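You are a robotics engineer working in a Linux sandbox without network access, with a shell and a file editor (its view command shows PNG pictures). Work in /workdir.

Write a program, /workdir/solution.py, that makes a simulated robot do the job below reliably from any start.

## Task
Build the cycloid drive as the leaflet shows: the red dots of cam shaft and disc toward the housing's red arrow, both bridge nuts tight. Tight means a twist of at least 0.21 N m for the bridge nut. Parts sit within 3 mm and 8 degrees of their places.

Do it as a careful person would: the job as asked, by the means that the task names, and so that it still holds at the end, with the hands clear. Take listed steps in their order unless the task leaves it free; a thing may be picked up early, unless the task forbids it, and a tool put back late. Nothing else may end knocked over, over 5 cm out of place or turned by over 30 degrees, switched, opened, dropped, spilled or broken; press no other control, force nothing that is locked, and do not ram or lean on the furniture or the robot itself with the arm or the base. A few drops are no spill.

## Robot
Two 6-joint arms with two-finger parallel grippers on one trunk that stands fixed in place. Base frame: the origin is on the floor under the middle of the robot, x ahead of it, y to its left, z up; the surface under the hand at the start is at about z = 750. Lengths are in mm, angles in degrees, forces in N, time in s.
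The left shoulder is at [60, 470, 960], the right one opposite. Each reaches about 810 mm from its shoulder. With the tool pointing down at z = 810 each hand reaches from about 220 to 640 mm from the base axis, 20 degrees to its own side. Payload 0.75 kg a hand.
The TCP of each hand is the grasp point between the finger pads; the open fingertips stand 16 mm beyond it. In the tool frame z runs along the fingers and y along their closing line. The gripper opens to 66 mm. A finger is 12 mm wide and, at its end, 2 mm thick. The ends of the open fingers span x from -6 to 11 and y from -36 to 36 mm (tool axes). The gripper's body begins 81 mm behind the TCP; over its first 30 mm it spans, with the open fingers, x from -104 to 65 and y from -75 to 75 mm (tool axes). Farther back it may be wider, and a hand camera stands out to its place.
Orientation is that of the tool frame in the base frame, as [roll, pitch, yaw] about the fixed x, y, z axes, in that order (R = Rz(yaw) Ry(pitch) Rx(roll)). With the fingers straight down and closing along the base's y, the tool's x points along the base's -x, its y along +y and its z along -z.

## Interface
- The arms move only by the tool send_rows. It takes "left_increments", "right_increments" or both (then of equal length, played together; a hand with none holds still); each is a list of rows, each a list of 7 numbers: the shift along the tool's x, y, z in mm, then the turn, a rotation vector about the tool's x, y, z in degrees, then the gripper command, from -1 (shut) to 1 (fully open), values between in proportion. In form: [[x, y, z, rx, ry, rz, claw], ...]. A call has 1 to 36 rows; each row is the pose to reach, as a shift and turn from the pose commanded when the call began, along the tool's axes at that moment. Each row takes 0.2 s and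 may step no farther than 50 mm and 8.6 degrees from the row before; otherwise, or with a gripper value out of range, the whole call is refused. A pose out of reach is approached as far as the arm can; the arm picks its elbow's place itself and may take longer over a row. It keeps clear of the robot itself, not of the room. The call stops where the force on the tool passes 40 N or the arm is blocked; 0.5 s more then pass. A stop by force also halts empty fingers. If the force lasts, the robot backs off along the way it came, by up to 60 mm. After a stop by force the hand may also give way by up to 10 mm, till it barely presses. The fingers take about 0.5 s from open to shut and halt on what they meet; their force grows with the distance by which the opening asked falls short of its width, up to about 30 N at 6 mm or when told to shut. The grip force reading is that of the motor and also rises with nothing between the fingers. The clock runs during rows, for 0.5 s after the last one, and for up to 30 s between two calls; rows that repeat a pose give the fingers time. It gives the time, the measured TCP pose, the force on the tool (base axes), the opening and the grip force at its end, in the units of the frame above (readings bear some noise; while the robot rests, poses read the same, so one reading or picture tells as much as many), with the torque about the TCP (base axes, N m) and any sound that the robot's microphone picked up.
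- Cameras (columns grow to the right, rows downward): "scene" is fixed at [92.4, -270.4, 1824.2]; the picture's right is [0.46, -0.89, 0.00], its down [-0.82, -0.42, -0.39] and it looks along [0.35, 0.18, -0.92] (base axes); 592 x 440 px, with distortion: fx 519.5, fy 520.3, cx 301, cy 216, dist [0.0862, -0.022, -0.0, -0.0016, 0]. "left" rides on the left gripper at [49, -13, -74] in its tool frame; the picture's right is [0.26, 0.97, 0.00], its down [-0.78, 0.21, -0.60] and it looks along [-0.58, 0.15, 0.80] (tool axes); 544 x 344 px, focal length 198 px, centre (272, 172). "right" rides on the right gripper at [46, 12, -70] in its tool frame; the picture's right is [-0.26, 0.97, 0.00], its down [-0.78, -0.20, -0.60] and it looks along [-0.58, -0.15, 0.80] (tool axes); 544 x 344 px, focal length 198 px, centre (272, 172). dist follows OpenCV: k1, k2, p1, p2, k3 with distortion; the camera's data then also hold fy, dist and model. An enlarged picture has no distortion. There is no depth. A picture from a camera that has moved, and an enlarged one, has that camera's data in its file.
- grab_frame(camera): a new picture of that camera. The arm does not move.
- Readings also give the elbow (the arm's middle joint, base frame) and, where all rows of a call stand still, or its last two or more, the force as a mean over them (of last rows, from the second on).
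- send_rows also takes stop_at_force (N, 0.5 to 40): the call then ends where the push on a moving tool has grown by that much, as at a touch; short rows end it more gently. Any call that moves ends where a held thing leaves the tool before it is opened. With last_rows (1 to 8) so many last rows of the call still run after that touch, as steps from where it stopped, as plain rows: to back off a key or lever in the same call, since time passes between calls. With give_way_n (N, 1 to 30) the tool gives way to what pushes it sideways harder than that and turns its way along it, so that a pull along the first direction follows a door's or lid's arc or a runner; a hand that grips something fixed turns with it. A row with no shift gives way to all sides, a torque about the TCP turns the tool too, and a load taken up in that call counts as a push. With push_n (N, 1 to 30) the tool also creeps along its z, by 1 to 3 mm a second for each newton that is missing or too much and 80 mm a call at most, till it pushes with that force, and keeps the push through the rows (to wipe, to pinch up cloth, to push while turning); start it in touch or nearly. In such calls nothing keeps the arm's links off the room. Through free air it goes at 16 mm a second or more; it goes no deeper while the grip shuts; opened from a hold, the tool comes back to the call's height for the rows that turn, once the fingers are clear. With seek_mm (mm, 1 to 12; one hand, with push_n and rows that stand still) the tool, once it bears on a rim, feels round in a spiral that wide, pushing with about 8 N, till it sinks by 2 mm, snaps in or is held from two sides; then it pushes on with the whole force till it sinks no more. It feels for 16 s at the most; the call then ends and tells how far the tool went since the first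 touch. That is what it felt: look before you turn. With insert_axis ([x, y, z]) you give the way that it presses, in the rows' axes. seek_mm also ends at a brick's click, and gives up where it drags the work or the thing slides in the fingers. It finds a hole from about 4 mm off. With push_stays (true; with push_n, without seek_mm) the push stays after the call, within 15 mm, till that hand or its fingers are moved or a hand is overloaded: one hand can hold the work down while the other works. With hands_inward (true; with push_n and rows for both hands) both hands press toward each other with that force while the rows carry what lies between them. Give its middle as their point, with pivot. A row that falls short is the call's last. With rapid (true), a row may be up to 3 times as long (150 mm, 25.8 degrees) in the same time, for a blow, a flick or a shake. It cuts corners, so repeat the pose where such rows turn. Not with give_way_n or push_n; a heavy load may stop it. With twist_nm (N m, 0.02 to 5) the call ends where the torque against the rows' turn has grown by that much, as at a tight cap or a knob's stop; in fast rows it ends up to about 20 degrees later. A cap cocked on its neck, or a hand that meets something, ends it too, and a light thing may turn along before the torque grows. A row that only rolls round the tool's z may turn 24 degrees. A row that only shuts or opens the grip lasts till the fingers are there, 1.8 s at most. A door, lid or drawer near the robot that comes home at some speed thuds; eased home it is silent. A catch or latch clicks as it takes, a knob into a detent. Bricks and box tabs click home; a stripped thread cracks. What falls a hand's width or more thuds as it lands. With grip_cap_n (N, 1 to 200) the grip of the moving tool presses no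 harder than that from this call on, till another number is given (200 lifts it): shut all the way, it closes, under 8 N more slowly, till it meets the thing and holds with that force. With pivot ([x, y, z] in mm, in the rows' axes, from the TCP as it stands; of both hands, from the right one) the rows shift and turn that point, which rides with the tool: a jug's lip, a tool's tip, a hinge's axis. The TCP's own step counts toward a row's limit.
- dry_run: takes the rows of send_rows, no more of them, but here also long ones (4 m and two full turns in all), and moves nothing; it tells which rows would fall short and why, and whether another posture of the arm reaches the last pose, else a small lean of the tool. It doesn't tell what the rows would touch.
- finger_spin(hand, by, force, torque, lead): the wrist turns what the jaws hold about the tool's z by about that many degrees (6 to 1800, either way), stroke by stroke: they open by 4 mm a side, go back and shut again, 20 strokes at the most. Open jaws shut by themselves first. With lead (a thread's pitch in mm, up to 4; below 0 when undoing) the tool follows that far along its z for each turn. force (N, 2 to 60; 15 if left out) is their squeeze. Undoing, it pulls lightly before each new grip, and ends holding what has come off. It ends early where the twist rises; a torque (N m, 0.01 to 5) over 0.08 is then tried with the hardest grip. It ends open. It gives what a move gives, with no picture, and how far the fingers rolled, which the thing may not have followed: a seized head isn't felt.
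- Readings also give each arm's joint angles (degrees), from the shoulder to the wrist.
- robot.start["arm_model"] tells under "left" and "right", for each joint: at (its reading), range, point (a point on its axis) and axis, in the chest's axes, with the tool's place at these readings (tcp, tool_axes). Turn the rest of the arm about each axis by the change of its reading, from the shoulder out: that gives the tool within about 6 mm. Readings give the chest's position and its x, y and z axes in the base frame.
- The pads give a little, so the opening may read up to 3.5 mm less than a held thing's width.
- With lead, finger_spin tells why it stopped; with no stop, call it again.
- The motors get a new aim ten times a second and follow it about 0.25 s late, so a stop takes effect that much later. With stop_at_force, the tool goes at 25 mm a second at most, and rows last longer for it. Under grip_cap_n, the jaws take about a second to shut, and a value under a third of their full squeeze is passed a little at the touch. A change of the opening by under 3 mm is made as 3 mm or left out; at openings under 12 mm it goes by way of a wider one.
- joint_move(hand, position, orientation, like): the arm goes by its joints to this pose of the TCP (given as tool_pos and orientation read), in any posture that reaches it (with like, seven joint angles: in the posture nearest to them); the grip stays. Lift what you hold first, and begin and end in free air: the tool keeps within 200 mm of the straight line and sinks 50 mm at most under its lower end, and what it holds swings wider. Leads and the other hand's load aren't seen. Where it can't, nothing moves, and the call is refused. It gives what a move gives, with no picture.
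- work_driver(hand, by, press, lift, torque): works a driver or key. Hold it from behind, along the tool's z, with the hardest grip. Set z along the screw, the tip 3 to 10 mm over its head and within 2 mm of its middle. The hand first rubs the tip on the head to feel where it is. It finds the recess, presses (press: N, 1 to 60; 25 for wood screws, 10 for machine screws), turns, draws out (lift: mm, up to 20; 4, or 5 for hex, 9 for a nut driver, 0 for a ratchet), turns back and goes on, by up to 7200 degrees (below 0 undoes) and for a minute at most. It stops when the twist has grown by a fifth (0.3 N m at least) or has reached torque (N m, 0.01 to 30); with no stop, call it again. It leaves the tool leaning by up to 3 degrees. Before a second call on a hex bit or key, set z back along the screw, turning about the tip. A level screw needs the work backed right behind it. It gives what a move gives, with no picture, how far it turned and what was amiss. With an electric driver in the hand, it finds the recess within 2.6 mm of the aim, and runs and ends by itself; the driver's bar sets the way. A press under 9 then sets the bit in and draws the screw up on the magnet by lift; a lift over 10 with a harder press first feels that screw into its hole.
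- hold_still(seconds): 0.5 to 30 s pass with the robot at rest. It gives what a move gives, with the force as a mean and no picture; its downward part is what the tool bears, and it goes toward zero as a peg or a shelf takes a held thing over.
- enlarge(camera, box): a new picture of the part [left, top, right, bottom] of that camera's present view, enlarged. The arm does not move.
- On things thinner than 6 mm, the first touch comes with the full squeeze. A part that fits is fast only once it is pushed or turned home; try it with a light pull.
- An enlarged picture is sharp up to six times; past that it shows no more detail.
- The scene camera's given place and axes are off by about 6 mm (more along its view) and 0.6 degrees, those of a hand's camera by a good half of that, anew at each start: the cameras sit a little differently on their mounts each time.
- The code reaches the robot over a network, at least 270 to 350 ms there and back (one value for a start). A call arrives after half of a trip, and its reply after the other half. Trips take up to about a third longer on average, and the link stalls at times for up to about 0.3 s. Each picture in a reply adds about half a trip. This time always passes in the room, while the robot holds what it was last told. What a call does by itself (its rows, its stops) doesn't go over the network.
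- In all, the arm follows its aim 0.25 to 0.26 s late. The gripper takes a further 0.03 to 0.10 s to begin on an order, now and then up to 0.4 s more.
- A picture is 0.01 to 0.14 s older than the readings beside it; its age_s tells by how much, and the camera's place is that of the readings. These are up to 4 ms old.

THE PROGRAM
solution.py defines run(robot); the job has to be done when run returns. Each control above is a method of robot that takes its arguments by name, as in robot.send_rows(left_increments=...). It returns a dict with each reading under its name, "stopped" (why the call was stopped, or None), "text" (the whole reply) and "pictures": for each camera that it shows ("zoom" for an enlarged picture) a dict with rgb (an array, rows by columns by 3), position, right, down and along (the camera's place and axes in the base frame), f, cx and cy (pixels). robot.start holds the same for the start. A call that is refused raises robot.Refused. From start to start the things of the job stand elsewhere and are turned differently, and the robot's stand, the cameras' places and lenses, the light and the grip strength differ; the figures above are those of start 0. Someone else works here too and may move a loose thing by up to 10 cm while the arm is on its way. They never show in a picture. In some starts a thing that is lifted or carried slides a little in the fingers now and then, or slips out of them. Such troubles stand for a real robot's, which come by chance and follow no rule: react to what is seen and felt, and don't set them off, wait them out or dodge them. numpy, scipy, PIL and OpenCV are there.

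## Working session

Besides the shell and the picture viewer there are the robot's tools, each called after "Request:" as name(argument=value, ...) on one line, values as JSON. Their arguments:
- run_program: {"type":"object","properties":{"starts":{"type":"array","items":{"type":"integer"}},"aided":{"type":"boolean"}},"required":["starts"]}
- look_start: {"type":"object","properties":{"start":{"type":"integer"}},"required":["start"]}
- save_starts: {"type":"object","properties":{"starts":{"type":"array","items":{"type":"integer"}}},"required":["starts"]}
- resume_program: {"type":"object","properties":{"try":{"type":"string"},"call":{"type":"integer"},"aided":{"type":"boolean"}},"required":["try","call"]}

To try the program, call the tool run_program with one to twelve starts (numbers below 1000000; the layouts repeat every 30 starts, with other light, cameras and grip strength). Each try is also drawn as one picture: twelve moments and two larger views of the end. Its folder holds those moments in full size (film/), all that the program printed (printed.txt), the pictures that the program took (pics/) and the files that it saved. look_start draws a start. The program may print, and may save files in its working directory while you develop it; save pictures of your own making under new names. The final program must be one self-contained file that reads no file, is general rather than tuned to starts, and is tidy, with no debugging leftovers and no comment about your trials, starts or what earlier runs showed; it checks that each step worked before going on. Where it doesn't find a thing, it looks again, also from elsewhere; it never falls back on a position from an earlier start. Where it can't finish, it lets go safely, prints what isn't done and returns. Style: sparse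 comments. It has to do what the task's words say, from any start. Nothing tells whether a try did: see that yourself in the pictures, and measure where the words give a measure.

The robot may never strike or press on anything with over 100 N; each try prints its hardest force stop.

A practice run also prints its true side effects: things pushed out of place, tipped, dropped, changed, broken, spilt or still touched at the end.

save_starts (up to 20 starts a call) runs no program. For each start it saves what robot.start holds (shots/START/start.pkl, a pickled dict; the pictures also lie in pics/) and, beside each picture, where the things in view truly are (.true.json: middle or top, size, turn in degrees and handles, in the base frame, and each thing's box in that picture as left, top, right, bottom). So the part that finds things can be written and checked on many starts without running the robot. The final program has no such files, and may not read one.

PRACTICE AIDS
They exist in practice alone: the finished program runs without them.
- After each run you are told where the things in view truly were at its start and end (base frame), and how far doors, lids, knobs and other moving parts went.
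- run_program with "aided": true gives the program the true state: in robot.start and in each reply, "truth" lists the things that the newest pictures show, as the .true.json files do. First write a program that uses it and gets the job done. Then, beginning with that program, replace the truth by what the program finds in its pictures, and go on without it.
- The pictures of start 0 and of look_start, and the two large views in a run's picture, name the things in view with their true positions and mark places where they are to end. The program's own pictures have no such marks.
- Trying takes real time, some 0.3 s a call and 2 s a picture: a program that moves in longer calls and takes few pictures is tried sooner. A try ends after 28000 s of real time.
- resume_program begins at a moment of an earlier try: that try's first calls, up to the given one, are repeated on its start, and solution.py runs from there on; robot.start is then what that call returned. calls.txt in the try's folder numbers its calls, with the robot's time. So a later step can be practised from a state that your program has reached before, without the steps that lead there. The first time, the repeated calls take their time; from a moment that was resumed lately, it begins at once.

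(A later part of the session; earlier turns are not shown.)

```bash
cd /workdir && cat src/48_find.py src/50_room.py
```

```text
# ---------------------------------------------------------------- finding things

WORKSPACE = np.array([(190.0, -620.0), (650.0, 520.0)])
ON_SIDE = turn(-Y * np.pi / 2)  # mark up, as the cam shaft rolls to rest


def ground_points(low, high, step):
    return lattice(np.arange(low[0], high[0], step), np.arange(low[1], high[1], step), (TABLE,))


def search_mats(views):
    """The two dark squares on the light table, from all views laid together."""
    step, low = 3.0, WORKSPACE[0] - 60
    points = ground_points(low, WORKSPACE[1] + 60, step) + Z * MAT_HEIGHT
    total, count = np.zeros(len(points)), np.zeros(len(points))
    for view in views:
        seen = view.shows(points, [OWN_FRAME])
        total[seen] += np.log(sample(view.rgb, view.project(points[seen])).mean(1) + 10)
        count[seen] += 1
    size = (len(np.unique(points[:, 0])), -1)
    light = np.where(count > 0, total / np.maximum(count, 1), np.nan).reshape(size).astype(np.float32)
    along = np.linspace(-0.45, 0.45, 16) * MAT_SIDE
    best, yaws = np.zeros(light.shape), np.zeros(light.shape)
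    margin = int(MAT_SIDE / step)
    padded = np.pad(light, margin, constant_values=np.nan)

    def moved(offset):
        i, j = np.rint(offset[:2] / step).astype(int) + margin
        return padded[i:i + light.shape[0], j:j + light.shape[1]]

    for yaw in np.arange(0, 90, 3) * DEG:
        score = 0
        for out, across in (polar(1, yaw + np.array([k, k + 1]) * np.pi / 2) for k in range(4)):
            for place in out * MAT_SIDE / 2 + along[:, None] * across:
                score += np.nan_to_num(np.clip(moved(place + 7 * out) - moved(place - 7 * out), -0.3, 0.3))
        yaws[score > best] = yaw
        best = np.maximum(best, score)
    mats, best = [], best.ravel() / (0.3 * 4 * len(along))
    while len(mats) < 2 and best.max() > 0.4:
        at = points[best.argmax()] * [1, 1, 0] + Z * TABLE
        mats.append(Thing(MAT, standing(at, yaws.ravel()[best.argmax()])))
        best[np.linalg.norm(points - at, axis=1) < MAT_SIDE] = 0
    return mats


def sharpen(thing, view, others=(), reach=5.0, slack=(0.2, 0.1 * DEG), turns=((0, 0, 0),), least=0.4):
    """Corrects the thing's pose by one more view, and gives the fit."""
    slack, middle = np.repeat(slack, 3), thing.middle
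    view = view.coarse(middle, thing.kind.detail)
    step = max(0.8, reach / 12, 1.0 / view.scale(middle))
    starts = [shift(middle) @ turn(vector) @ shift(-middle) @ thing.pose for vector in turns]
    found = match(view, thing.shape, starts, grid(reach, step, view.pose[:3, :2].T), step, others, keep=2)
    room = np.linalg.inv(thing.spread + np.diag(slack ** 2))
    spans = np.array([1.6, 0.9, 0.5, 0.3]) * max(1.0, step / 1.2) ** np.array([1, 1, 0.5, 0])
    fits = [Fit(view, thing.shape, pose, thing.pose, room, others, spans) for _, pose in found or [(0, thing.pose)]]
    if found and thing.kind in (PIN, SHAFT) and view.scale(middle) > 4:
        starts = [shift(unit(middle - view.eye) * depth) @ found[0][1] for depth in range(-4, 5, 2)]
        found = match(view, thing.shape, starts, grid(2.4, 0.4, view.pose[:3, :2].T), 0.45, others, keep=2)
        fits += [Fit(view, thing.shape, pose, thing.pose, room, others, (0.7, 0.5, 0.3)) for _, pose in found]
    fit = max(fits, key=lambda item: item.score)
    if fit.score > least:
        firmness, pull = fit.softened(slack)
        thing.learn(firmness, firmness @ gap(thing.pose, fit.pose) + pull)
    return fit


def fit_held(load, view, others=()):
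    """The fit of a part between the fingers, where it may have slid, and swung about their closing line."""
    kind, pad = load.kind, np.array([PAD_X, 0, TIP - 4])
    view = view.coarse(load.middle, kind.detail)
    small, found = view.coarse(load.middle, 4.0), []
    offsets = lattice(np.arange(-16, 17) / 2, (-0.4, 0, 0.4), np.arange(-24, 29) / 2)
    for pitch in np.sinh(np.arange(-14, 15) / 4) * 3 * DEG:
        pose = shift(pad) @ turn(Y * pitch) @ shift(-pad) @ load.pose
        points, normals, _ = small.contour(kind.shape, pose, others)
        if len(points) >= 12:
            thin = slice(None, None, len(points) // 120 + 1)
            oddness = np.log1p(((offsets / [1, 0.4, 0.8]) ** 2).sum(1) + (pitch / (1.5 * DEG)) ** 2)
            scores = small.scan(points[thin], normals[thin], offsets) - 0.025 * oddness
            found.append((scores.max(), shift(offsets[scores.argmax()]) @ pose))
    firmness = loose(np.array([0.4, 0.3, 0.3]), np.array([1, 1, 2]) * DEG)
    spans = (np.clip(kind.span / 36, 0.8, 1.6), 0.8, 0.5, 0.3)
    fits = [(score, Fit(view, kind.shape, pose, pose, firmness, others, spans))
            for score, pose in sorted(found, key=lambda item: -item[0])[:3]]
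    return max(fits, key=lambda item: item[0] + item[1].score, default=(0, None))[1]


@functools.lru_cache(maxsize=None)
def rests(kind, step, askew):
    """The ways in which such a part may rest, with its middle over the origin; askew, propped up on something."""
    def yaws(arc, radius):
        count = int(arc * radius / (2.5 * step)) + 1
        return [turn(Z * arc * k / count) for k in range(count)]

    poses = yaws(kind.period / (4 if askew and kind is DISC else 1), {SHAFT: ECCENTRIC, FLANGE: 0}.get(kind, kind.radius))
    if askew and kind is BRIDGE:
        poses = [pose @ turn(way * tilt * DEG) for pose in poses for tilt in ((X * 12), (Y * 25)) for way in (1, -1)]
    elif askew or kind is BUSH:
        tilts = {DISC: (20, 38, 160, 180), FLANGE: (20, 54, 137, 180), BUSH: (0, 24), NUT: (24,)}.get(kind, ())
        poses = [turn(axis) @ pose for pose in poses for tilt in tilts
                 for axis in polar(tilt * DEG, np.arange(8 if tilt % 180 else 1) * np.pi / 4)]
    if kind.rolls:
        poses += [yaw @ turn(Y * pitch * DEG) @ ON_SIDE for pitch in ((-40, -18, 18, 40) if askew else (0,))
                  for yaw in yaws(np.pi * (2 - kind.reversible), kind.span / 2.5)]
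    return np.array([kind.resting(pose) for pose in poses])


def streaks(eye):
    """Lines along the side of a pin that faces the eye, where its gloss draws stripes."""
    points = np.concatenate([polar(PIN.radius, heading(eye) + side * DEG, np.linspace(3, PIN.height - 3, 7))
                             for side in (-36, -12, 12, 36)])
    return points, np.tile(Z, (len(points), 1))


@functools.lru_cache(maxsize=2000)
def rough_outline(kind, way, glossy):
    eye = 250 * unit(np.array(way))
    points, tangents = kind.shape.outline(eye)
    thin = slice(None, None, len(points) // 60 + 1)
    lines = [(points[thin], tangents[thin])] + [streaks(eye)] * glossy
    return tuple(np.concatenate(column) for column in zip(*lines))


def glance(kind, pose, view, step, offsets):
    """How well a view agrees with such a part in this pose, for each shift of it."""
    small = view.coarse(pose[:3, 3], 1.8 / step)
    way = tuple(np.rint(6 * unit((view.eye - pose[:3, 3]) @ pose[:3, :3])))
    return small.scan(*small.place(rough_outline(kind, way, kind is PIN and lies(pose)), pose), offsets)


def rating(kind, fit):
    """The fit's score; for a lying pin, its stripes count as well."""
    if kind is not PIN or not lies(fit.pose):
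        return fit.score
    small = fit.view.coarse(fit.pose[:3, 3], 2.0)
    gloss = small.scan(*small.place(streaks(carry(inverse(fit.pose), small.eye)), fit.pose), np.zeros((1, 3)))[0]
    return fit.score + 0.4 * (min(gloss, 0.55) - 0.4)


def candidates(kind, poses, view, ground, step):
    """The likeliest of these poses on these points of the ground, by one view."""
    inner = Z * min(kind.height / 2, 14)
    points = ground[view.shows(ground + inner, border=8)]
    if len(points):
        points = points[view.coarse(points.mean(0), 1.8 / step).likely(kind, points + inner)]
    tiles = (points[:, :2] // max(64, kind.span)) @ [1, 100]
    found = []
    for tile in np.unique(tiles):
        places = points[tiles == tile]
        centre = places.mean(0)
        scores = np.array([glance(kind, pose, view, step, places - centre) for pose in shift(centre) @ poses])
        best = scores.max(0)
        while best.max() > 0.22:
            k = best.argmax()
            found.append((best[k], shift(places[k]) @ poses[scores[:, k].argmax()]))
            best[np.linalg.norm(places - places[k], axis=1) < min(kind.span / 2, 20)] = 0
    return [pose for _, pose in sorted(found, key=lambda item: -item[0])[:40 if kind.rolls else 6]]


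def clash(thing, other):
    """Whether two things would fill the same room."""
    def inside(a, b):
        points = carry(inverse(b.pose) @ a.pose, np.r_[0.6 * a.kind.corners + 0.4 * a.kind.middle, [a.kind.middle]])
        return any(solid.distance(points).min() < -0.5 for solid in b.shape.solids)

    near = norm(thing.middle - other.middle) < (thing.kind.span + other.kind.span) / 2
    propped = lies(thing.pose) and (other.kind is STAND or thing.kind is SHAFT and other.kind is PIN)
    return near and not propped and (inside(thing, other) or other.kind is not HOUSING and inside(other, thing))


def agreement(scores):
    """The views' mean score without the worst; one view alone counts for little."""
    return np.mean((sorted(scores)[::-1] + [0.28, 0.28])[:max(2, len(scores) - 1)])


def search_parts(kind, count, views, ground, known, others, area, ceiling, askew):
    """Likely parts of a kind, each with a score for how well the views agree on it."""
    step = float(np.clip(kind.span / 28, 1.8, 3.5))
    points = ground_points(*area, step)
    points[:, 2] = ground.height(points)
    points = points[points[:, 2] < ceiling] + Z * RAILS * (kind is BRIDGE)
    guesses = [Thing(kind, pose, 2.5, 8 * DEG) for view in views
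               for pose in candidates(kind, rests(kind, step, askew), view, points, step)]
    guesses = [thing for thing in guesses if not any(clash(thing, other) for other in known)]
    corners = np.array([thing.corners[::len(kind.corners) // 10 + 1] for thing in guesses])
    showing = {thing: [] for thing in guesses}
    for view in views if guesses else ():
        for thing, seen in zip(guesses, view.shows(corners.reshape(-1, 3), others).reshape(len(guesses), -1)):
            if seen.mean() > 0.6:
                showing[thing].append((glance(kind, thing.pose, view, step, grid(1.4 * step, step / 2)).max(), view))
    tried, found = [], []
    for thing in sorted(guesses, key=lambda guess: -agreement([score for score, _ in showing[guess]])):
        if sum(norm(thing.middle - middle) < 7 for middle in tried) > 1 or len(tried) > 10 + 3 * count:
            continue
        if any(clash(thing, other) for other in found if other.score > 0.6):
            continue
        tried.append(thing.middle)
        best = sorted(showing[thing], key=lambda item: -item[0])[:4]
        thing.score = agreement([rating(kind, sharpen(thing, view, others, 4, (1.0, 0.3 * DEG))) for _, view in best])
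        found.append(thing)
    return found


def variants(thing):
    """The thing, and copies in the poses that it could be mistaken for."""
    if thing.kind is SHAFT and lies(thing.pose):
        cam, rolls = shift(ECCENTRIC * X), heading(thing.pose[2]) + np.arange(8) * np.pi / 4
        return [Thing(SHAFT, thing.pose @ cam @ turn(Z * roll) @ inverse(cam), 3.0, 8 * DEG) for roll in rolls]
    if thing.kind is NUT:
        return [Thing(NUT, pose, 3.0, 8 * DEG) for pose in (thing.pose, thing.pose @ NUT.flip)]
    axis, turns = thing.pose[:3, 2], [np.zeros(3)]
    if len(thing.kind.marks):
        turns += [axis * k * np.pi / 4 for k in range(1, 8)]
    if thing.kind is BUSH:
        turns += list(polar(14 * DEG, np.arange(6) * np.pi / 3))
    copies = [Thing(thing.kind, thing.pose, 3.0, 8 * DEG) for _ in turns]
    for other, vector in zip(copies, turns):
        other.turn_by(vector)
    if thing.kind in (DISC, FLANGE):
        over = shift(Z * (8.1 if thing.kind is DISC else 39.6)) @ turn(X * np.pi)
        copies += [Thing(thing.kind, other.pose @ over, 3.0, 8 * DEG) for other in copies]
    return copies


def scrutinise(thing, views, others):
    """Settles the thing's pose by close views, and tells how well they agree with it."""
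    rated = []
    for other in variants(thing):
        fits = [sharpen(other, view, others, 7, (0.8, 0.3 * DEG)) for view in views]
        score = np.mean([rating(thing.kind, fit) for fit in fits])
        red = [v for fit in fits for v in fit.view.redness(carry(fit.pose, thing.kind.marks), [(thing.shape, fit.pose)])]
        up = other.pose[2]
        favour = {NUT: up[2] < -0.7, SHAFT: up[0], FLANGE: 2 * (up[2] > 0)}.get(thing.kind, 0)
        rated.append((score + 0.2 * np.mean(red + [0]) + 0.06 * favour, score, other.pose))
    _, score, thing.pose = max(rated, key=lambda item: item[0])
    return score


def align_flange(flange, views, others):
    """Turns the flange's pose to where low views show its pins."""
    pins, spins, total = flange_pins(), np.arange(0, 90, 0.5) * DEG, 0
    for view in views:
        seen = Thing(FLANGE, flange.pose, 2.0, 0.5 * DEG)
        pose = sharpen(seen, view, others).pose
        small, plate = view.coarse(seen.middle, 2.0), Shape().rod(36, 17.3, 22.3)
        outlines = [small.contour(pins, pose @ turn(Z * spin), others + [(plate, pose)]) for spin in spins]
        total += np.array([len(points) and len(points) * small.scan(points, normals, np.zeros((1, 3)))[0]
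                           for points, normals, _ in outlines])
    flange.pose = flange.pose @ turn(Z * spins[np.argmax(total)])
    return total


def settle(thing, ground):
    """Puts the thing's pose squarely on the ground that it is nearest to."""
    kind, axis = thing.kind, thing.pose[:3, 2]
    levels = np.r_[ground.height(thing.corners), ground.height(thing.corners, 3)]
    tip = np.cross(axis, unit(axis * (1 - Z if lies(thing.pose) else Z)))
    if norm(tip) < (12 if np.ptp(levels) < 1 else 4) * DEG:
        thing.turn_by(tip)
    if kind is BRIDGE:
        levels = np.r_[levels, levels + RAILS]
    rises = levels - thing.corners[:, 2].min()
    rise = rises[np.abs(rises).argmin()]
    thing.pose = shift(Z * rise * (-5 < rise < 8)) @ thing.pose


# ---------------------------------------------------------------- room to move

CLUTTER = TABLE + 68


def own_frame():
    """The plate that the arms stand on, and their feet."""
    shape = Shape()
    shape.solids = [block((0, -700, TABLE), (178, 700, 833))]
    for y in (470, -470):
        shape.rod(120, TABLE, 843, (60, y)).rod(98, TABLE, 900, (60, y))
    return shape, np.eye(4)


OWN_FRAME = own_frame()


class Terrain:
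    """The height of everything on the table, to tell where a hand may go."""

    ORIGIN, SIZE = np.array([60.0, -760.0]), (760, 1520)
    LEAFLET_LEAN, LEAFLET_HEIGHT = 0.45, 270.0

    def __init__(self, bodies, leaflet=np.inf, sides=(-np.inf, np.inf)):
        x, y = (np.arange(count) + first for count, first in zip(self.SIZE, self.ORIGIN))
        self.heights = np.full(self.SIZE, TABLE, np.float32)
        self.heights[:, (y < sides[0]) | (y > sides[1])] = CLUTTER
        wall = TABLE + np.clip((x - leaflet) / self.LEAFLET_LEAN, 0, self.LEAFLET_HEIGHT)
        np.maximum(self.heights, wall[:, None], out=self.heights)
        for shape, pose in [OWN_FRAME] + bodies:
            for solid in shape.solids:
                self.paint(solid, pose)
        self.widened = {0: self.heights}

    def paint(self, solid, pose):
        corners = carry(pose, solid.corners)[:, :2] - self.ORIGIN
        low = np.clip(np.floor(corners.min(0)), 0, self.SIZE).astype(int)
        high = np.clip(np.ceil(corners.max(0)) + 1, 0, self.SIZE).astype(int)
        x, y = np.ogrid[low[0]:high[0], low[1]:high[1]]
        planes = solid.planes @ inverse(pose)
        steep = np.where(np.abs(planes[:, 2]) < 1e-4, 1e-4, planes[:, 2])
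        z = -((x[..., None] + self.ORIGIN[0]) * planes[:, 0] + (y[..., None] + self.ORIGIN[1]) * planes[:, 1]
              + planes[:, 3] - 0.3) / steep
        top, bottom = z[..., steep > 0].min(-1), z[..., steep < 0].max(-1)
        window = self.heights[low[0]:high[0], low[1]:high[1]]
        window[:] = np.where(top >= bottom, np.maximum(window, top - 0.3), window)

    def height(self, points, margin=0):
        """The greatest height within margin of each point."""
        if margin not in self.widened:
            kernel = cv2.getStructuringElement(cv2.MORPH_ELLIPSE if margin < 8 else cv2.MORPH_RECT,
                                               (2 * margin + 1,) * 2)
            self.widened[margin] = cv2.dilate(self.heights, kernel)
        cells = np.clip(np.rint(points[..., :2] - self.ORIGIN).astype(int), 0, np.array(self.SIZE) - 1)
        return self.widened[margin][cells[..., 0], cells[..., 1]]

    def headroom(self, poses, points, margin, floor=TABLE):
        """For each pose, how far the lowest of these points stays above what is beneath it."""
        placed = np.swapaxes(poses[..., :3, :3] @ points.T, -1, -2) + poses[..., None, :3, 3]
        return (placed[..., 2] - np.maximum(self.height(placed, margin), floor)).min(-1)


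def hull_points(arm):
    points = [finger_points(max(arm.opening, (arm.claw + 1) * FULL_OPENING / 2))[::2], BODY_POINTS]
    if arm.load:
        corners = arm.load.corners
        points += [corners[::len(corners) // 80 + 1], carry(arm.load.pose, arm.load.shape.points[::4])]
    return np.concatenate(points)


def raised(arm, pose, rise):
    """The joints for the pose that much higher, drawn in where it would be out of reach."""
    pose = shift(Z * rise) @ pose
    inward = unit((arm.linkage.shoulder - pose[:3, 3]) * [1, 1, 0])
    for pull in range(0, 100, 2):
        joints = arm.joints_for(shift(inward * pull) @ pose)
        if joints[2] >= LOWEST[2] - 5 * DEG and joints[1] <= HIGHEST[1] + DEG:
            break
    return np.clip(joints, LOWEST - 5 * DEG, HIGHEST + 3 * DEG)


def travel(arm, terrain, goal):
    """Goes straight up, across above anything that may stand on the table, and down to the goal's joints."""
    points, ends = hull_points(arm), (arm.tool, arm.pose_at(goal))
    lows = np.array([carry(pose, points)[:, 2].min() for pose in ends])
    options = []
    for level in CLUTTER + np.array([25, 40, 55, 75, 100, 130, 165, 200]):
        rises = np.maximum(level - lows, 0)
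        first, last = (raised(arm, pose, rise) for pose, rise in zip(ends, rises))
        poses = arm.pose_at(first + np.linspace(0, 1, 40)[:, None] * (last - first))
        options.append((min(terrain.headroom(poses, points, 15, CLUTTER).min(), 18), -level, *rises))
        if options[-1][0] == 18:
            break
    up, down = max(options)[2:]
    legs = [(raised(arm, ends[0], rise), pace) for rise, pace in ((15, 8), (45, 20), (up, 35)) if 1 < rise <= up]
    legs += [(raised(arm, ends[1], rise), pace) for rise, pace in ((down, 45), (30, 30)) if 1 < rise <= down]
    arm.go(*zip(*legs, (goal, 20 if down > 1 else 45)))


def viewpoint(arm, terrain, point, distance, way):
    """Joints from which the camera sees the point from about that far, and about along way."""
    swing = heading(point - arm.linkage.shoulder)
    yaw, tilt, reach = (v.ravel() for v in np.meshgrid(
        swing + np.arange(-165, 166, 15) * DEG, np.arange(-30, 51, 10) * DEG, (1, 1.2, 1.5, 2)))
    lens = arm.mount[:3, 3]
    ray = unit(np.array([30 if way[2] < -0.55 else -70, arm.aside, TIP]) - lens)
    axes = pointing_down(yaw, tilt)
    poses = compose(axes, point - axes @ lens - (axes @ ray) * (distance * reach)[:, None])
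    joints = arm.joints_for(poses)
    cost = (np.arccos(np.clip(axes @ ray @ way, -1, 1)) / (10 * DEG) + 4 * (reach - 1)
            + np.abs(joints - arm.joints).max(1) / (90 * DEG) + np.abs(joints[:, 3]) / (60 * DEG))
    cost += 1e3 * (arm.leeway(joints) < 0) + 1e3 * (terrain.headroom(poses, hull_points(arm), 15, CLUTTER) < 18)
    return joints[cost.argmin()] if cost.min() < 1e3 else None


def slanted(bearing, angle):
    """The way of a look toward bearing, by angle off straight down."""
    return polar(np.sin(angle), bearing, -np.cos(angle))


def box_around(point, reach, low=0.0, high=0.0):
    return point + lattice((-reach, reach), (-reach, reach), (low, high))
```

```bash
cd /workdir && cat src/60_bench.py src/70_plan.py
```

```text
# ---------------------------------------------------------------- what is on the table

KIT = {BRIDGE: 1, DISC: 1, FLANGE: 1, NUT: 2, BUSH: 1, STAND: 1, SHAFT: 1, PIN: 9}
LOOK_ALIKES = [(BRIDGE,), (DISC,), (FLANGE,), (BUSH, NUT), (STAND,), (SHAFT,), (PIN,)]


class Unfinished(Exception):
    """The job can't go on."""


class Bench:
    """Where everything is, and the looking that it takes to know it.

    Loose things have poses in the room, fitted ones in the housing's frame.
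    """

    def __init__(self, robot):
        self.arms = [Arm(robot, "left"), Arm(robot, "right")]
        self.busy = None
        self.housing, self.mats, self.loose, self.fitted = None, [], [], []
        self.sightings, self.rails, self.bad_spots, self.extent = [], [], [], None

    def assembly(self, pose=None, without=None):
        pose = self.housing.pose if pose is None else pose
        return [Thing(part.kind, pose @ part.pose) for part in self.fitted if part is not without]

    def things(self, without=None):
        fixed = [self.housing] + self.assembly(without=without) if self.housing else []
        return fixed + [thing for thing in self.loose if thing is not without]

    def bodies(self, without=None):
        mats = [(mat.shape, shift(-1.5 * Z) @ mat.pose) for mat in self.mats]
        return [OWN_FRAME] + mats + [thing.body for thing in self.things(without)]

    def ground(self):
        return Terrain([thing.body for thing in self.mats + [self.housing] + self.assembly()])

    def terrain(self, without=None):
        if self.extent is None:
            return Terrain([], 505)
        corners = np.concatenate([self.extent] + [thing.corners for thing in self.mats + self.things()])
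        low, high = self.extent = np.array([corners.min(0), corners.max(0)])
        bodies = [mat.body for mat in self.mats] + self.rails + self.bodies(without)
        return Terrain(bodies, high[0] + 15, (low[1] - 90, high[1] + 90))

    def nearest(self, point):
        return min(self.arms, key=lambda arm: norm(point - arm.linkage.shoulder))

    def rest_joints(self, arm):
        return arm.joints_for(compose(pointing_down(0.0, 0.0), np.array([320, 480 * arm.sign, 985])))

    def use(self, arm):
        """Makes way for this arm by parking the other."""
        if self.busy not in (None, arm):
            travel(self.busy, self.terrain(), self.rest_joints(self.busy))
        self.busy = arm

    def face(self, arm, point, distance, bearing, slant):
        """Brings the camera before the point, if it can. The bearing counts from the arm's own direction."""
        self.use(arm)
        if not arm.load:
            arm.set_opening(FULL_OPENING)
        terrain, way = self.terrain(), slanted(heading(point - arm.linkage.shoulder) + bearing * DEG, slant * DEG)
        joints = viewpoint(arm, terrain, point, distance, way)
        if joints is not None:
            with contextlib.suppress(Stopped):
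                travel(arm, terrain, joints)
                return True
        return False

    def look(self, arm, point, distance, bearing, slant, reach):
        """A view of what is within reach of the point, or None."""
        return arm.picture(box_around(point, reach)) if self.face(arm, point, distance, bearing, slant) else None

    def sweep(self, area, bearings):
        """Views that together show the area once from each bearing."""
        views, points = [], ground_points(*area, 20) + Z * MAT_HEIGHT
        owners = np.array([self.nearest(point).sign for point in points])
        for arm in sorted(self.arms, key=lambda other: other is not self.busy):
            for bearing in bearings:
                left = points[owners == arm.sign]
                while len(left):
                    near = np.linalg.norm(left[:, None] - left, axis=2) < 100
                    if near.sum(1).max() < 6:
                        break
                    gain = near @ near.sum(1) ** -1.0 - np.linalg.norm(left - arm.tool[:3, 3], axis=1) / 2000
                    centre = left[near[gain.argmax()]].mean(0)
                    view = self.look(arm, centre, 260, bearing, 25, 85)
                    done = np.linalg.norm(left - centre, axis=1) <= np.linalg.norm(left - centre, axis=1).min() + 30
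                    if view:
                        views.append(view)
                        done |= view.shows(left, [OWN_FRAME], 25) & view.shows(left + Z * 40, border=15)
                    left = left[~done]
        return views

    def calibrate_camera(self, arm):
        for point in (320, 480), (380, 400), (300, 300):
            self.look(arm, np.array([point[0], point[1] * arm.sign, TABLE]), 300, 0, 10, 200)
            arm.open_to(40)
            fit = search_fingers(arm.picture(carry(arm.tool, box_around(np.zeros(3), 34, -12, TIP))))
            if fit and fit.score > 0.45:
                self.sightings.append(Sighting(fit, None, (0.3, 0.2 * DEG)))
                adjust(self.sightings)
                return

    def find_housing(self):
        points = ground_points(*WORKSPACE + 60, 120) + Z * PLATE
        for point in sorted(points, key=lambda p: norm(p - [370, -70, TABLE])):
            view = self.look(self.nearest(point), point, 290, 0, 10, 110)
            fit = view and search_housing(view, point, 130)
            if fit and fit.score > 0.55 and fit.share > 0.4:
                self.housing = Thing(HOUSING, upright(fit.pose, TABLE))
                self.sightings.append(Sighting(fit, self.housing, (0.5, 0.15 * DEG)))
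                adjust(self.sightings)
                return
        raise Unfinished("the housing was not found")

    def calibrate_arm(self, arm):
        """Learns the arm's errors from views of the housing from all around."""
        count = 0
        for bearing, slant, distance in ((0, 20, 240), (70, 30, 190), (140, 25, 190), (-140, 25, 190),
                                         (-70, 40, 190), (0, 50, 200), (0, 5, 160)):
            centre = self.housing.pose[:3, 3] + Z * PLATE
            view = self.look(arm, centre, distance, bearing, slant, 65 if count else 90)
            fit = view and search_housing(view, centre, 60 if count < 3 else 24)
            if fit and fit.score > 0.55 and fit.share > 0.4:
                self.sightings.append(Sighting(fit, self.housing, (0.5, 0.15 * DEG)))
                adjust(self.sightings)
                count += 1
        return count >= 4

    def survey(self):
        for arm in self.arms:
            arm.jump(self.rest_joints(arm))
        for arm in self.arms:
            self.calibrate_camera(arm)
        self.find_housing()
        for arm in self.arms[::-1]:
            if not self.calibrate_arm(arm):
                self.find_housing()
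                self.calibrate_arm(arm)
        views = self.sweep(WORKSPACE, (50, -50))
        self.mats = search_mats(views)
        for mat in self.mats:
            for view in views:
                if view.shows(carry(mat.pose, mat.shape.points)).mean() > 0.15:
                    sharpen(mat, view, [self.housing.body], 5, (1.5, 0.3 * DEG))
            mat.pose = upright(mat.pose, TABLE)
        self.take_stock(views, TABLE + MAT_HEIGHT + 1)
        self.extent = self.housing.corners

    def sight_housing(self, arm, reach):
        """The housing's pose as the arm's camera sees it from where it is; None if it has been moved."""
        view = arm.picture(box_around(self.housing.pose[:3, 3] + Z * PLATE, reach))
        seen = Thing(HOUSING, self.housing.pose, np.array([3, 3, 0.8]), np.array([0.3, 0.3, 1.5]) * DEG)
        if sharpen(seen, view, [part.body for part in self.assembly()], 7, least=0.5).score <= 0.5:
            return self.follow_housing(arm)
        self.housing.pose = upright(seen.pose, TABLE)
        return seen.pose

    def follow_housing(self, arm):
        was = self.housing.pose
        for bearing in (0, 70, -70, 140):
            view = self.look(arm, was[:3, 3] + Z * PLATE, 280, bearing, 20, 170)
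            if not view:
                continue
            found, fits = [], []
            for pose in (was @ turn(Z * yaw) for yaw in np.arange(-60, 61, 4) * DEG):
                found += match(view, HOUSING.shape, [pose], grid(120, 3), 3, [p.body for p in self.assembly(pose)])
            for _, pose in sorted(found, key=lambda item: -item[0])[:6]:
                seen = Thing(HOUSING, pose, np.array([5, 5, 1]), np.array([0.3, 0.3, 4]) * DEG)
                fits.append(sharpen(seen, view, [part.body for part in self.assembly(pose)], 6))
            best = max(fits, key=lambda fit: fit.score * min(1, 4 * fit.share), default=None)
            if best and best.score > 0.55 and best.share > 0.15:
                self.housing.pose = upright(best.pose, TABLE)
                return
        raise Unfinished("the housing was lost from sight")

    def missing(self, kind):
        held = [arm.load for arm in self.arms if arm.load]
        return KIT[kind] - sum(thing.kind is kind for thing in self.loose + self.fitted + held)

    def collect(self, kinds, views, area, ceiling, askew=False):
        """Adds the missing parts of these kinds that the views show, with a closer look where in doubt."""
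        ground, refuted = self.ground(), []
        found = [thing for kind in kinds if self.missing(kind) for thing in search_parts(
            kind, self.missing(kind), views, ground, self.things(), self.bodies(), area, ceiling, askew)]
        for thing in sorted(found, key=lambda guess: -guess.score):
            if thing.score < 0.36 or len(refuted) > 4:
                return
            settle(thing, ground)
            if not self.missing(thing.kind) or any(clash(thing, other) for other in self.things()):
                continue
            plain = thing.score > 0.62 and ground.height(thing.middle) <= TABLE + MAT_HEIGHT + 1
            if plain or self.study(thing) and not any(clash(thing, other) for other in self.things()):
                self.loose.append(thing)
            else:
                refuted.append(thing)

    def take_stock(self, views, ceiling):
        self.loose = []
        for kinds in LOOK_ALIKES:
            self.collect(kinds, views, WORKSPACE, ceiling)

    def study(self, thing):
        """Looks closely from two sides, and tells whether the thing is there."""
        arm, others, kind = self.nearest(thing.middle), self.bodies(thing), thing.kind
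        views = []
        for bearing in (60, -60, 0, 130):
            view = len(views) < 2 and self.look(arm, thing.middle, 170, bearing, 30, kind.span / 2 + 8)
            if view and view.shows(thing.corners, others).mean() > 0.6:
                views.append(view)
        if not views or scrutinise(thing, views, others) < kind.least:
            return False
        if kind.stain in ("warm", "blue") and not any(view.coarse(thing.middle, 1.0).likely(kind, thing.middle[None])
                                                      for view in views):
            return False
        settle(thing, self.ground())
        if kind is FLANGE:
            views = [self.look(arm, carry(thing.pose, Z * 15), 220, bearing, 62, 42) for bearing in (-45, 0, 45)]
            align_flange(thing, [view for view in views if view], others)
        return True

    def search_near(self, kind, point):
        area = np.clip(point[:2] + [[-150], [150]], WORKSPACE[0] - 10, WORKSPACE[1] + 70)
        views = self.sweep(area, (45, -45))
        for askew in (False, True):
            self.collect([kind], views, area, TABLE + PLATE + NUT_LEVEL + 1, askew)

    def search(self, kind):
        """Finds all loose things anew, from other sides than before, till one of this kind is among them."""
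        for bearings in (100, 0), (-100, 30):
            views = self.sweep(WORKSPACE, bearings)
            self.take_stock(views, TABLE + PLATE + 1)
            self.collect([kind], views, WORKSPACE, TABLE + PLATE + NUT_LEVEL + 1, askew=True)
            if any(thing.kind is kind for thing in self.loose):
                return
        raise Unfinished(f"no {kind.name} was found")

    def free_spots(self, thing):
        """Level places with room to put the thing down: some between the arms, and more around the housing."""
        terrain, room = self.terrain(thing), int(thing.kind.span / 2 + 10)
        corners = np.concatenate([other.corners[:, :2] for other in self.mats + [self.housing]])
        planes, points = ConvexHull(corners).equations, ground_points(*WORKSPACE, 10)
        points[:, 2] = terrain.height(points)
        rim = points[:, None] + polar(room - 4, np.arange(12) * np.pi / 6)
        points = points[((points[:, :2] @ planes[:, :2].T + planes[:, 2]).max(1) < 10)
                        & (terrain.height(rim, 4).max(1) - terrain.height(rim).min(1) < 1)
                        & (terrain.height(points, int(0.7 * room)) < points[:, 2] + 1)
                        & (points[:, 2] < TABLE + MAT_HEIGHT + 1)]
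        shafts = [(other.middle, 75) for other in self.loose if other.kind is SHAFT and other is not thing]
        for centre, distance in shafts + [(spot, 25 + room) for spot in self.bad_spots]:
            points = points[np.linalg.norm((points - centre)[:, :2], axis=1) > distance]
        spots, shoulders = [], np.array([arm.linkage.shoulder for arm in self.arms])
        while len(points) and len(spots) < 28:
            centres = shoulders if len(spots) < 8 else self.housing.pose[None, :3, 3]
            spots.append(points[np.linalg.norm(points[:, None] - centres, axis=2).max(1).argmin()])
            points = points[np.linalg.norm(points - spots[-1], axis=1) > 45]
        return spots


# ---------------------------------------------------------------- choosing grips

TILTS = np.r_[0, np.outer((7, 14, 21, 30, 38, 45, 52, 62, 74, 90), (1, -1)).ravel()] * DEG
SPINS = np.arange(24) * 15 * DEG
SNUG, ROOMY = 7.0, 16.0
NOTCH = 7.5 * DEG


Grip = collections.namedtuple("Grip", "cost arm hold pose width")


def pinches(point, axes, depth, across=PAD_X):
    """Tool poses with these axes, whose fingertips reach past the point by depth."""
    return compose(axes, point - across * axes[..., 0] - (TIP - np.asarray(depth))[..., None] * axes[..., 2])


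def round_holds(point, tilts, phase, across=PAD_X):
    depth = np.interp(np.arcsin(np.abs(np.sin(tilts))), (45 * DEG, 90 * DEG), (0.7, 3.5))
    return pinches(point, pointing_down(phase + SPINS, tilts[:, None]), depth[:, None], across)


def holds(kind, phase=0.0):
    """Tool poses in the part's frame that hold it, by tilt and spin."""
    tilts = TILTS[np.abs(TILTS) < (91 if kind.rolls else 31) * DEG]
    if kind is NUT:
        from_below = round_holds(Z * 9.5, tilts[np.abs(tilts) < 56 * DEG] + np.pi, phase)
        return np.concatenate([round_holds(Z * kind.level, tilts, phase, 1.2), from_below])
    return round_holds(Z * kind.level, tilts, phase)


def makeshifts(kind, phase):
    """Other holds, with their widths, for a part that rolls and lies where the usual ones can't get at it."""
    tilts = np.arange(-140, 141, 10) * DEG
    if kind is SHAFT:
        cam = np.array([ECCENTRIC, 0, (CAM_FOOT + CAM_TOP) / 2])
        return [(18, round_holds(cam, tilts, phase))] + [(10, round_holds(Z * z, tilts, phase)) for z in (35, 42, 51)]
    endwise = pointing_down(phase + SPINS, np.pi / 2) @ about(2, np.array([[1], [-1]]) * np.pi / 2)
    return [(kind.height, pinches(kind.middle, endwise, 2.0))] + [
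        (kind.width, round_holds(Z * z, tilts, phase)) for z in (kind.level, kind.height - 4)]


def back_holds(kind):
    """The width and the slanting holds for a part on its back: by two pins, or between the bore and a lobe."""
    tilts = np.array([[-45], [55]]) * DEG
    if kind is FLANGE:
        yaws, width, spots = np.arange(4) * 90 + 22.5, 47.2, [(-17.5, 0, 33.5)]
    else:
        yaws, width, spots = np.arange(8) * 45 + 22.5, 29.0, [(8.5, side * 26.8, 16.5) for side in (1, -1)]
    axes = pointing_down(np.where(tilts < 0, np.pi, 0), tilts)
    grips = np.concatenate([pinches(np.array(spot), axes, np.zeros((2, 1))) for spot in spots])
    return width, (kind.flip @ compose(about(2, yaws * DEG), np.zeros(3)) @ grips).reshape(-1, 4, 4)


def tilt_of(holds):
    return np.arccos(np.clip(-holds[..., 2, 2], -1, 1))


def strain(arm, terrain, tools, width, rise, steepest=56 * DEG):
    """How ill each tool pose suits the arm and the room; infinite where it can't be taken from rise above."""
    joints = arm.joints_for(tools)
    leeway = np.minimum(arm.leeway(joints), arm.leeway(arm.joints_for(shift(Z * rise) @ tools)) + 3 * DEG)
    cost, good = np.full(leeway.shape, np.inf), (leeway > 0) & (tilt_of(tools) < steepest)
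    tools, joints, leeway = tools[good], joints[good], leeway[good]
    swept = np.r_[finger_points(width + SNUG), finger_points(width if width > 20 else 0)[::4]]
    snug, roomy, body = (terrain.headroom(tools, points, margin) for points, margin in (
        (swept, 1), (finger_points(width + ROOMY), 4), (BODY_POINTS, 12)))
    cost[good] = (np.where((snug > 0.3) & (body > 4), 0, np.inf) + 3 * (roomy < 0.3) + 2 * (body < 14)
                  + 2 * np.maximum(1 - leeway / (8 * DEG), 0) + (tilt_of(tools) / (35 * DEG)) ** 2
                  + (36 * DEG / joints[:, 2]) ** 3 + np.abs(joints[:, 3]) / (90 * DEG)
                  + np.abs(joints[:, 5]) / (240 * DEG))
    for poses, fee, angle in (arm.failures, 3, 25 * DEG), (arm.barred, np.inf, 8 * DEG):
        for pose in poses:
            cost[good] += np.where((np.linalg.norm(tools[:, :3, 3] - pose[:3, 3], axis=1) < 20)
                                   & ((tools[:, :3, :3] * pose[:3, :3]).sum((1, 2)) > 1 + 2 * np.cos(angle)), fee, 0)
    return cost


def best_turn(terrain, thing, angle, arms, grips):
    """The arm and the hold that turn the thing well toward that angle in one grip, and the turns on the way."""
    turns = np.array([turn(Z * spin) for spin in np.linspace(0, angle, int(abs(angle) / NOTCH) + 2)])
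    repeats, options = (len(turns) - 1) / np.arange(1, len(turns)), []
    for rank, arm in enumerate(arms):
        cost = strain(arm, terrain, thing.pose @ turns[:, None] @ grips, thing.kind.width, 25)
        cost = np.maximum.accumulate(cost)[1:] + (tilt_of(grips) / (12 * DEG)) ** 2 + 4 * repeats[:, None] + rank
        last, hold = np.unravel_index(cost.argmin(), cost.shape)
        options.append((cost.min(), arm, grips[hold], turns[:last + 2]))
    cost, *best = min(options, key=lambda item: item[0])
    if cost == np.inf:
        raise Unfinished(f"no grip can turn the {thing.kind.name}")
    return best


def best_tumble(terrain, arm, spots):
    """The pose in which to let go of a part that can't be set down squarely, so that it falls little or upright."""
    kind, tilts = arm.load.kind, np.arange(-68, 69, 4) * DEG
    axes = compose(pointing_down(SPINS[::2], tilts[:, None]).reshape(-1, 3, 3) @ arm.load.pose[:3, :3], np.zeros(3))
    poses = np.array([shift(spot) for spot in spots])[:, None] @ np.array([kind.resting(pose) for pose in axes])
    leans = np.arccos(np.clip(poses[..., 2, 2], -1, 1))
    cost = strain(arm, terrain, shift(2 * Z) @ poses @ inverse(arm.load.pose), arm.load.width, 20, 69 * DEG)
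    cost += (np.abs(leans - np.pi / 2) if kind.rolls else np.maximum(leans, 66 * DEG)) / (2 * DEG)
    if cost.min() == np.inf:
        raise Unfinished(f"the {kind.name} can't be put down anywhere")
    return poses[np.unravel_index(cost.argmin(), cost.shape)]


def best_shove(terrain, arms, thing):
    """The cost, arm and poses that take shut fingertips into a part's hole or behind it, and on toward the open."""
    body = np.r_[thing.corners, carry(thing.pose, thing.shape.points)]
    axes, options = pointing_down(SPINS, TILTS[:7, None]).reshape(-1, 3, 3), []
    by_hole = thing.kind in (BRIDGE, DISC) and not lies(thing.pose)
    for arm, way in itertools.product(arms, polar(1.0, SPINS[::2])):
        behind = 0 if by_hole else ((thing.middle - body) @ way).max() + 13
        path = thing.middle + np.outer(np.linspace(0, 45, 4) - behind, way)
        path[:, 2] = max(terrain.height(path, 6).max() + 3, thing.middle[2] - 6)
        tools = pinches(path[:, None], axes, 0.0)
        cost = strain(arm, terrain, tools, 0, 20).max(0) + (0 if path[0, 2] < thing.middle[2] + 1 else np.inf)
        cost += sum(np.maximum(terrain.height(body + way * far, room) - body[:, 2], 0).mean()
                    for far, room in ((10, 0), (20, 0), (35, 3), (35, 20)))
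        options.append((cost.min(), arm, tools[:, cost.argmin()]))
    return min(options, key=lambda item: item[0])


class Seat:
    """A part's final pose in the housing's frame, and the heights above it at which the part meets others."""

    def __init__(self, position, yaw, gates):
        self.pose, self.gates = standing(position + Z * PLATE, yaw), gates


class Plan:
    """The least strain with which each grip brings a part to a seat, by way of stops where it is put down."""

    def __init__(self, bench, thing, seats, detours):
        self.bench, self.kind, self.terrain = bench, thing.kind, bench.terrain(thing)
        kind, up = thing.kind, thing.pose[2, :3]
        self.holds = holds(kind, heading(up) if kind is SHAFT and norm(up[:2]) > 0.5 else 0.0)
        self.rise, self.housing = max([seat.gates[0] for seat in seats], default=0) + 14, bench.housing.pose
        stops = [(self.housing @ seat.pose, 0, seat) for seat in seats]
        if detours:
            spots = bench.free_spots(thing)
            stops += [(shift(spot), 25 if kind is SHAFT else 4, None) for spot in spots]
            if kind.rolls and (up[2] < 0.7 or not seats):
                flat = kind.resting(ON_SIDE)
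                stops += [(standing(spot, yaw) @ flat, 8, None) for spot in spots[::3] for yaw in SPINS[::3]]
            if kind is NUT and up[2] < -0.7:
                stops += [(shift(spot) @ kind.flip, 4, None) for spot in spots[::3]]
        if thing.origin is not None:
            stops.append((thing.origin, 4 if kind is BRIDGE else 40, None))
        if not stops:
            raise Unfinished(f"there is no room for the {kind.name}")
        nodes = []
        for pose, fee, seat in stops:
            table = self.table(self.terrain, pose, self.rise if seat else 20)
            if seat and kind is NUT:
                table = np.max([np.roll(table, k, -1) for k in range(6)], 0)
            for k, spin in enumerate(SPINS):
                wrong = abs(wrap(spin, kind.period)) if kind.period else 0
                value = np.inf if not seat else 0 if wrong < DEG else 3 + wrong if kind is SHAFT else np.inf
                if value < np.inf or not seat and (wrong < DEG or kind is not BRIDGE):
                    nodes.append((pose @ turn(Z * spin), np.roll(table, -k, -1), fee, value, seat))
        self.poses, costs, self.fees, self.values, self.seats = (np.array(column) for column in zip(*nodes))
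        self.seated = np.array([seat is not None for seat in self.seats])
        awkward = self.seated[:, None, None, None] * (tilt_of(self.holds) / kind.slant) ** 2
        for _ in range(4 if detours else 1):
            self.onward = (costs + awkward + (self.fees + self.values)[:, None, None, None]).min(0)
            self.values = np.where(self.seated, self.values, (costs + self.onward).min((1, 2, 3)))

    def table(self, terrain, pose, rise):
        cost = np.array([strain(arm, terrain, pose @ self.holds, self.kind.width, rise) for arm in self.bench.arms])
        if self.kind is BRIDGE:
            cost[..., np.abs(np.cos(SPINS)) > 0.01] = np.inf
        return cost

    def either_end(self, thing):
        poses = [thing.pose] + [thing.pose @ self.kind.flip] * self.kind.reversible
        return [pose @ turn(Z * heading(pose[2])) if self.kind.reversible and lies(pose) else pose for pose in poses]

    def best_grip(self, thing):
        """How to pick the thing up. The grip's pose is the thing's, with the end up that suits."""
        terrain, options = self.bench.terrain(thing), []
        for pose in self.either_end(thing):
            cost = self.table(terrain, pose, 20) + self.onward
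            side, *hold = np.unravel_index(cost.argmin(), cost.shape)
            options.append(Grip(cost.min(), self.bench.arms[side], self.holds[tuple(hold)], pose, self.kind.width))
        return min(options, key=lambda grip: grip.cost)

    def any_grip(self, thing):
        """The best grip, or a makeshift if that one is poor. A skewed grip turns the thing as the fingers shut."""
        terrain, options = self.bench.terrain(thing), [self.best_grip(thing)]
        if self.kind in (DISC, FLANGE) and thing.pose[2, 2] < 0:
            width, grips = back_holds(self.kind)
            for arm in self.bench.arms:
                cost = strain(arm, terrain, thing.pose @ grips, width, 20)
                options.append(Grip(cost.min(), arm, grips[cost.argmin()], thing.pose, width))
        for skews, poor in ((0,), 20), ((20, -20), 100):
            if min(grip.cost for grip in options) < poor or not self.kind.rolls:
                break
            for arm, pose, skew in itertools.product(self.bench.arms, self.either_end(thing), skews):
                for width, others in makeshifts(self.kind, heading(pose[2])):
                    others = others.reshape(-1, 4, 4)
                    pads = carry(pose, others[:, :3, :3] @ PAD + others[:, :3, 3])
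                    tools = compose(about(2, skew * DEG), pads - pads @ about(2, skew * DEG).T) @ pose @ others
                    cost = strain(arm, terrain, tools, width, 20) + 6
                    options += [Grip(cost[k] + self.best_stop(arm, others[k], width)[0], arm, inverse(pose) @ tools[k],
                                     pose, width) for k in np.argsort(cost)[:2] if cost[k] < np.inf]
        return min(options, key=lambda grip: grip.cost)

    def best_stop(self, arm, hold, width, drop=2.0):
        """Where to take a part in this hold: the cost, a pose, and its seat if it is one."""
        cost = self.fees + self.seated * (tilt_of(hold) / self.kind.slant) ** 2 + np.minimum(
            self.values, np.where(self.seated, np.inf, 100))
        for which, lift, rise in ((self.seated, 0, self.rise), (~self.seated, drop, 20)):
            cost[which] += strain(arm, self.terrain, shift(Z * lift) @ self.poses[which] @ hold, width, rise)
        return cost.min(), self.poses[cost.argmin()], self.seats[cost.argmin()]
```

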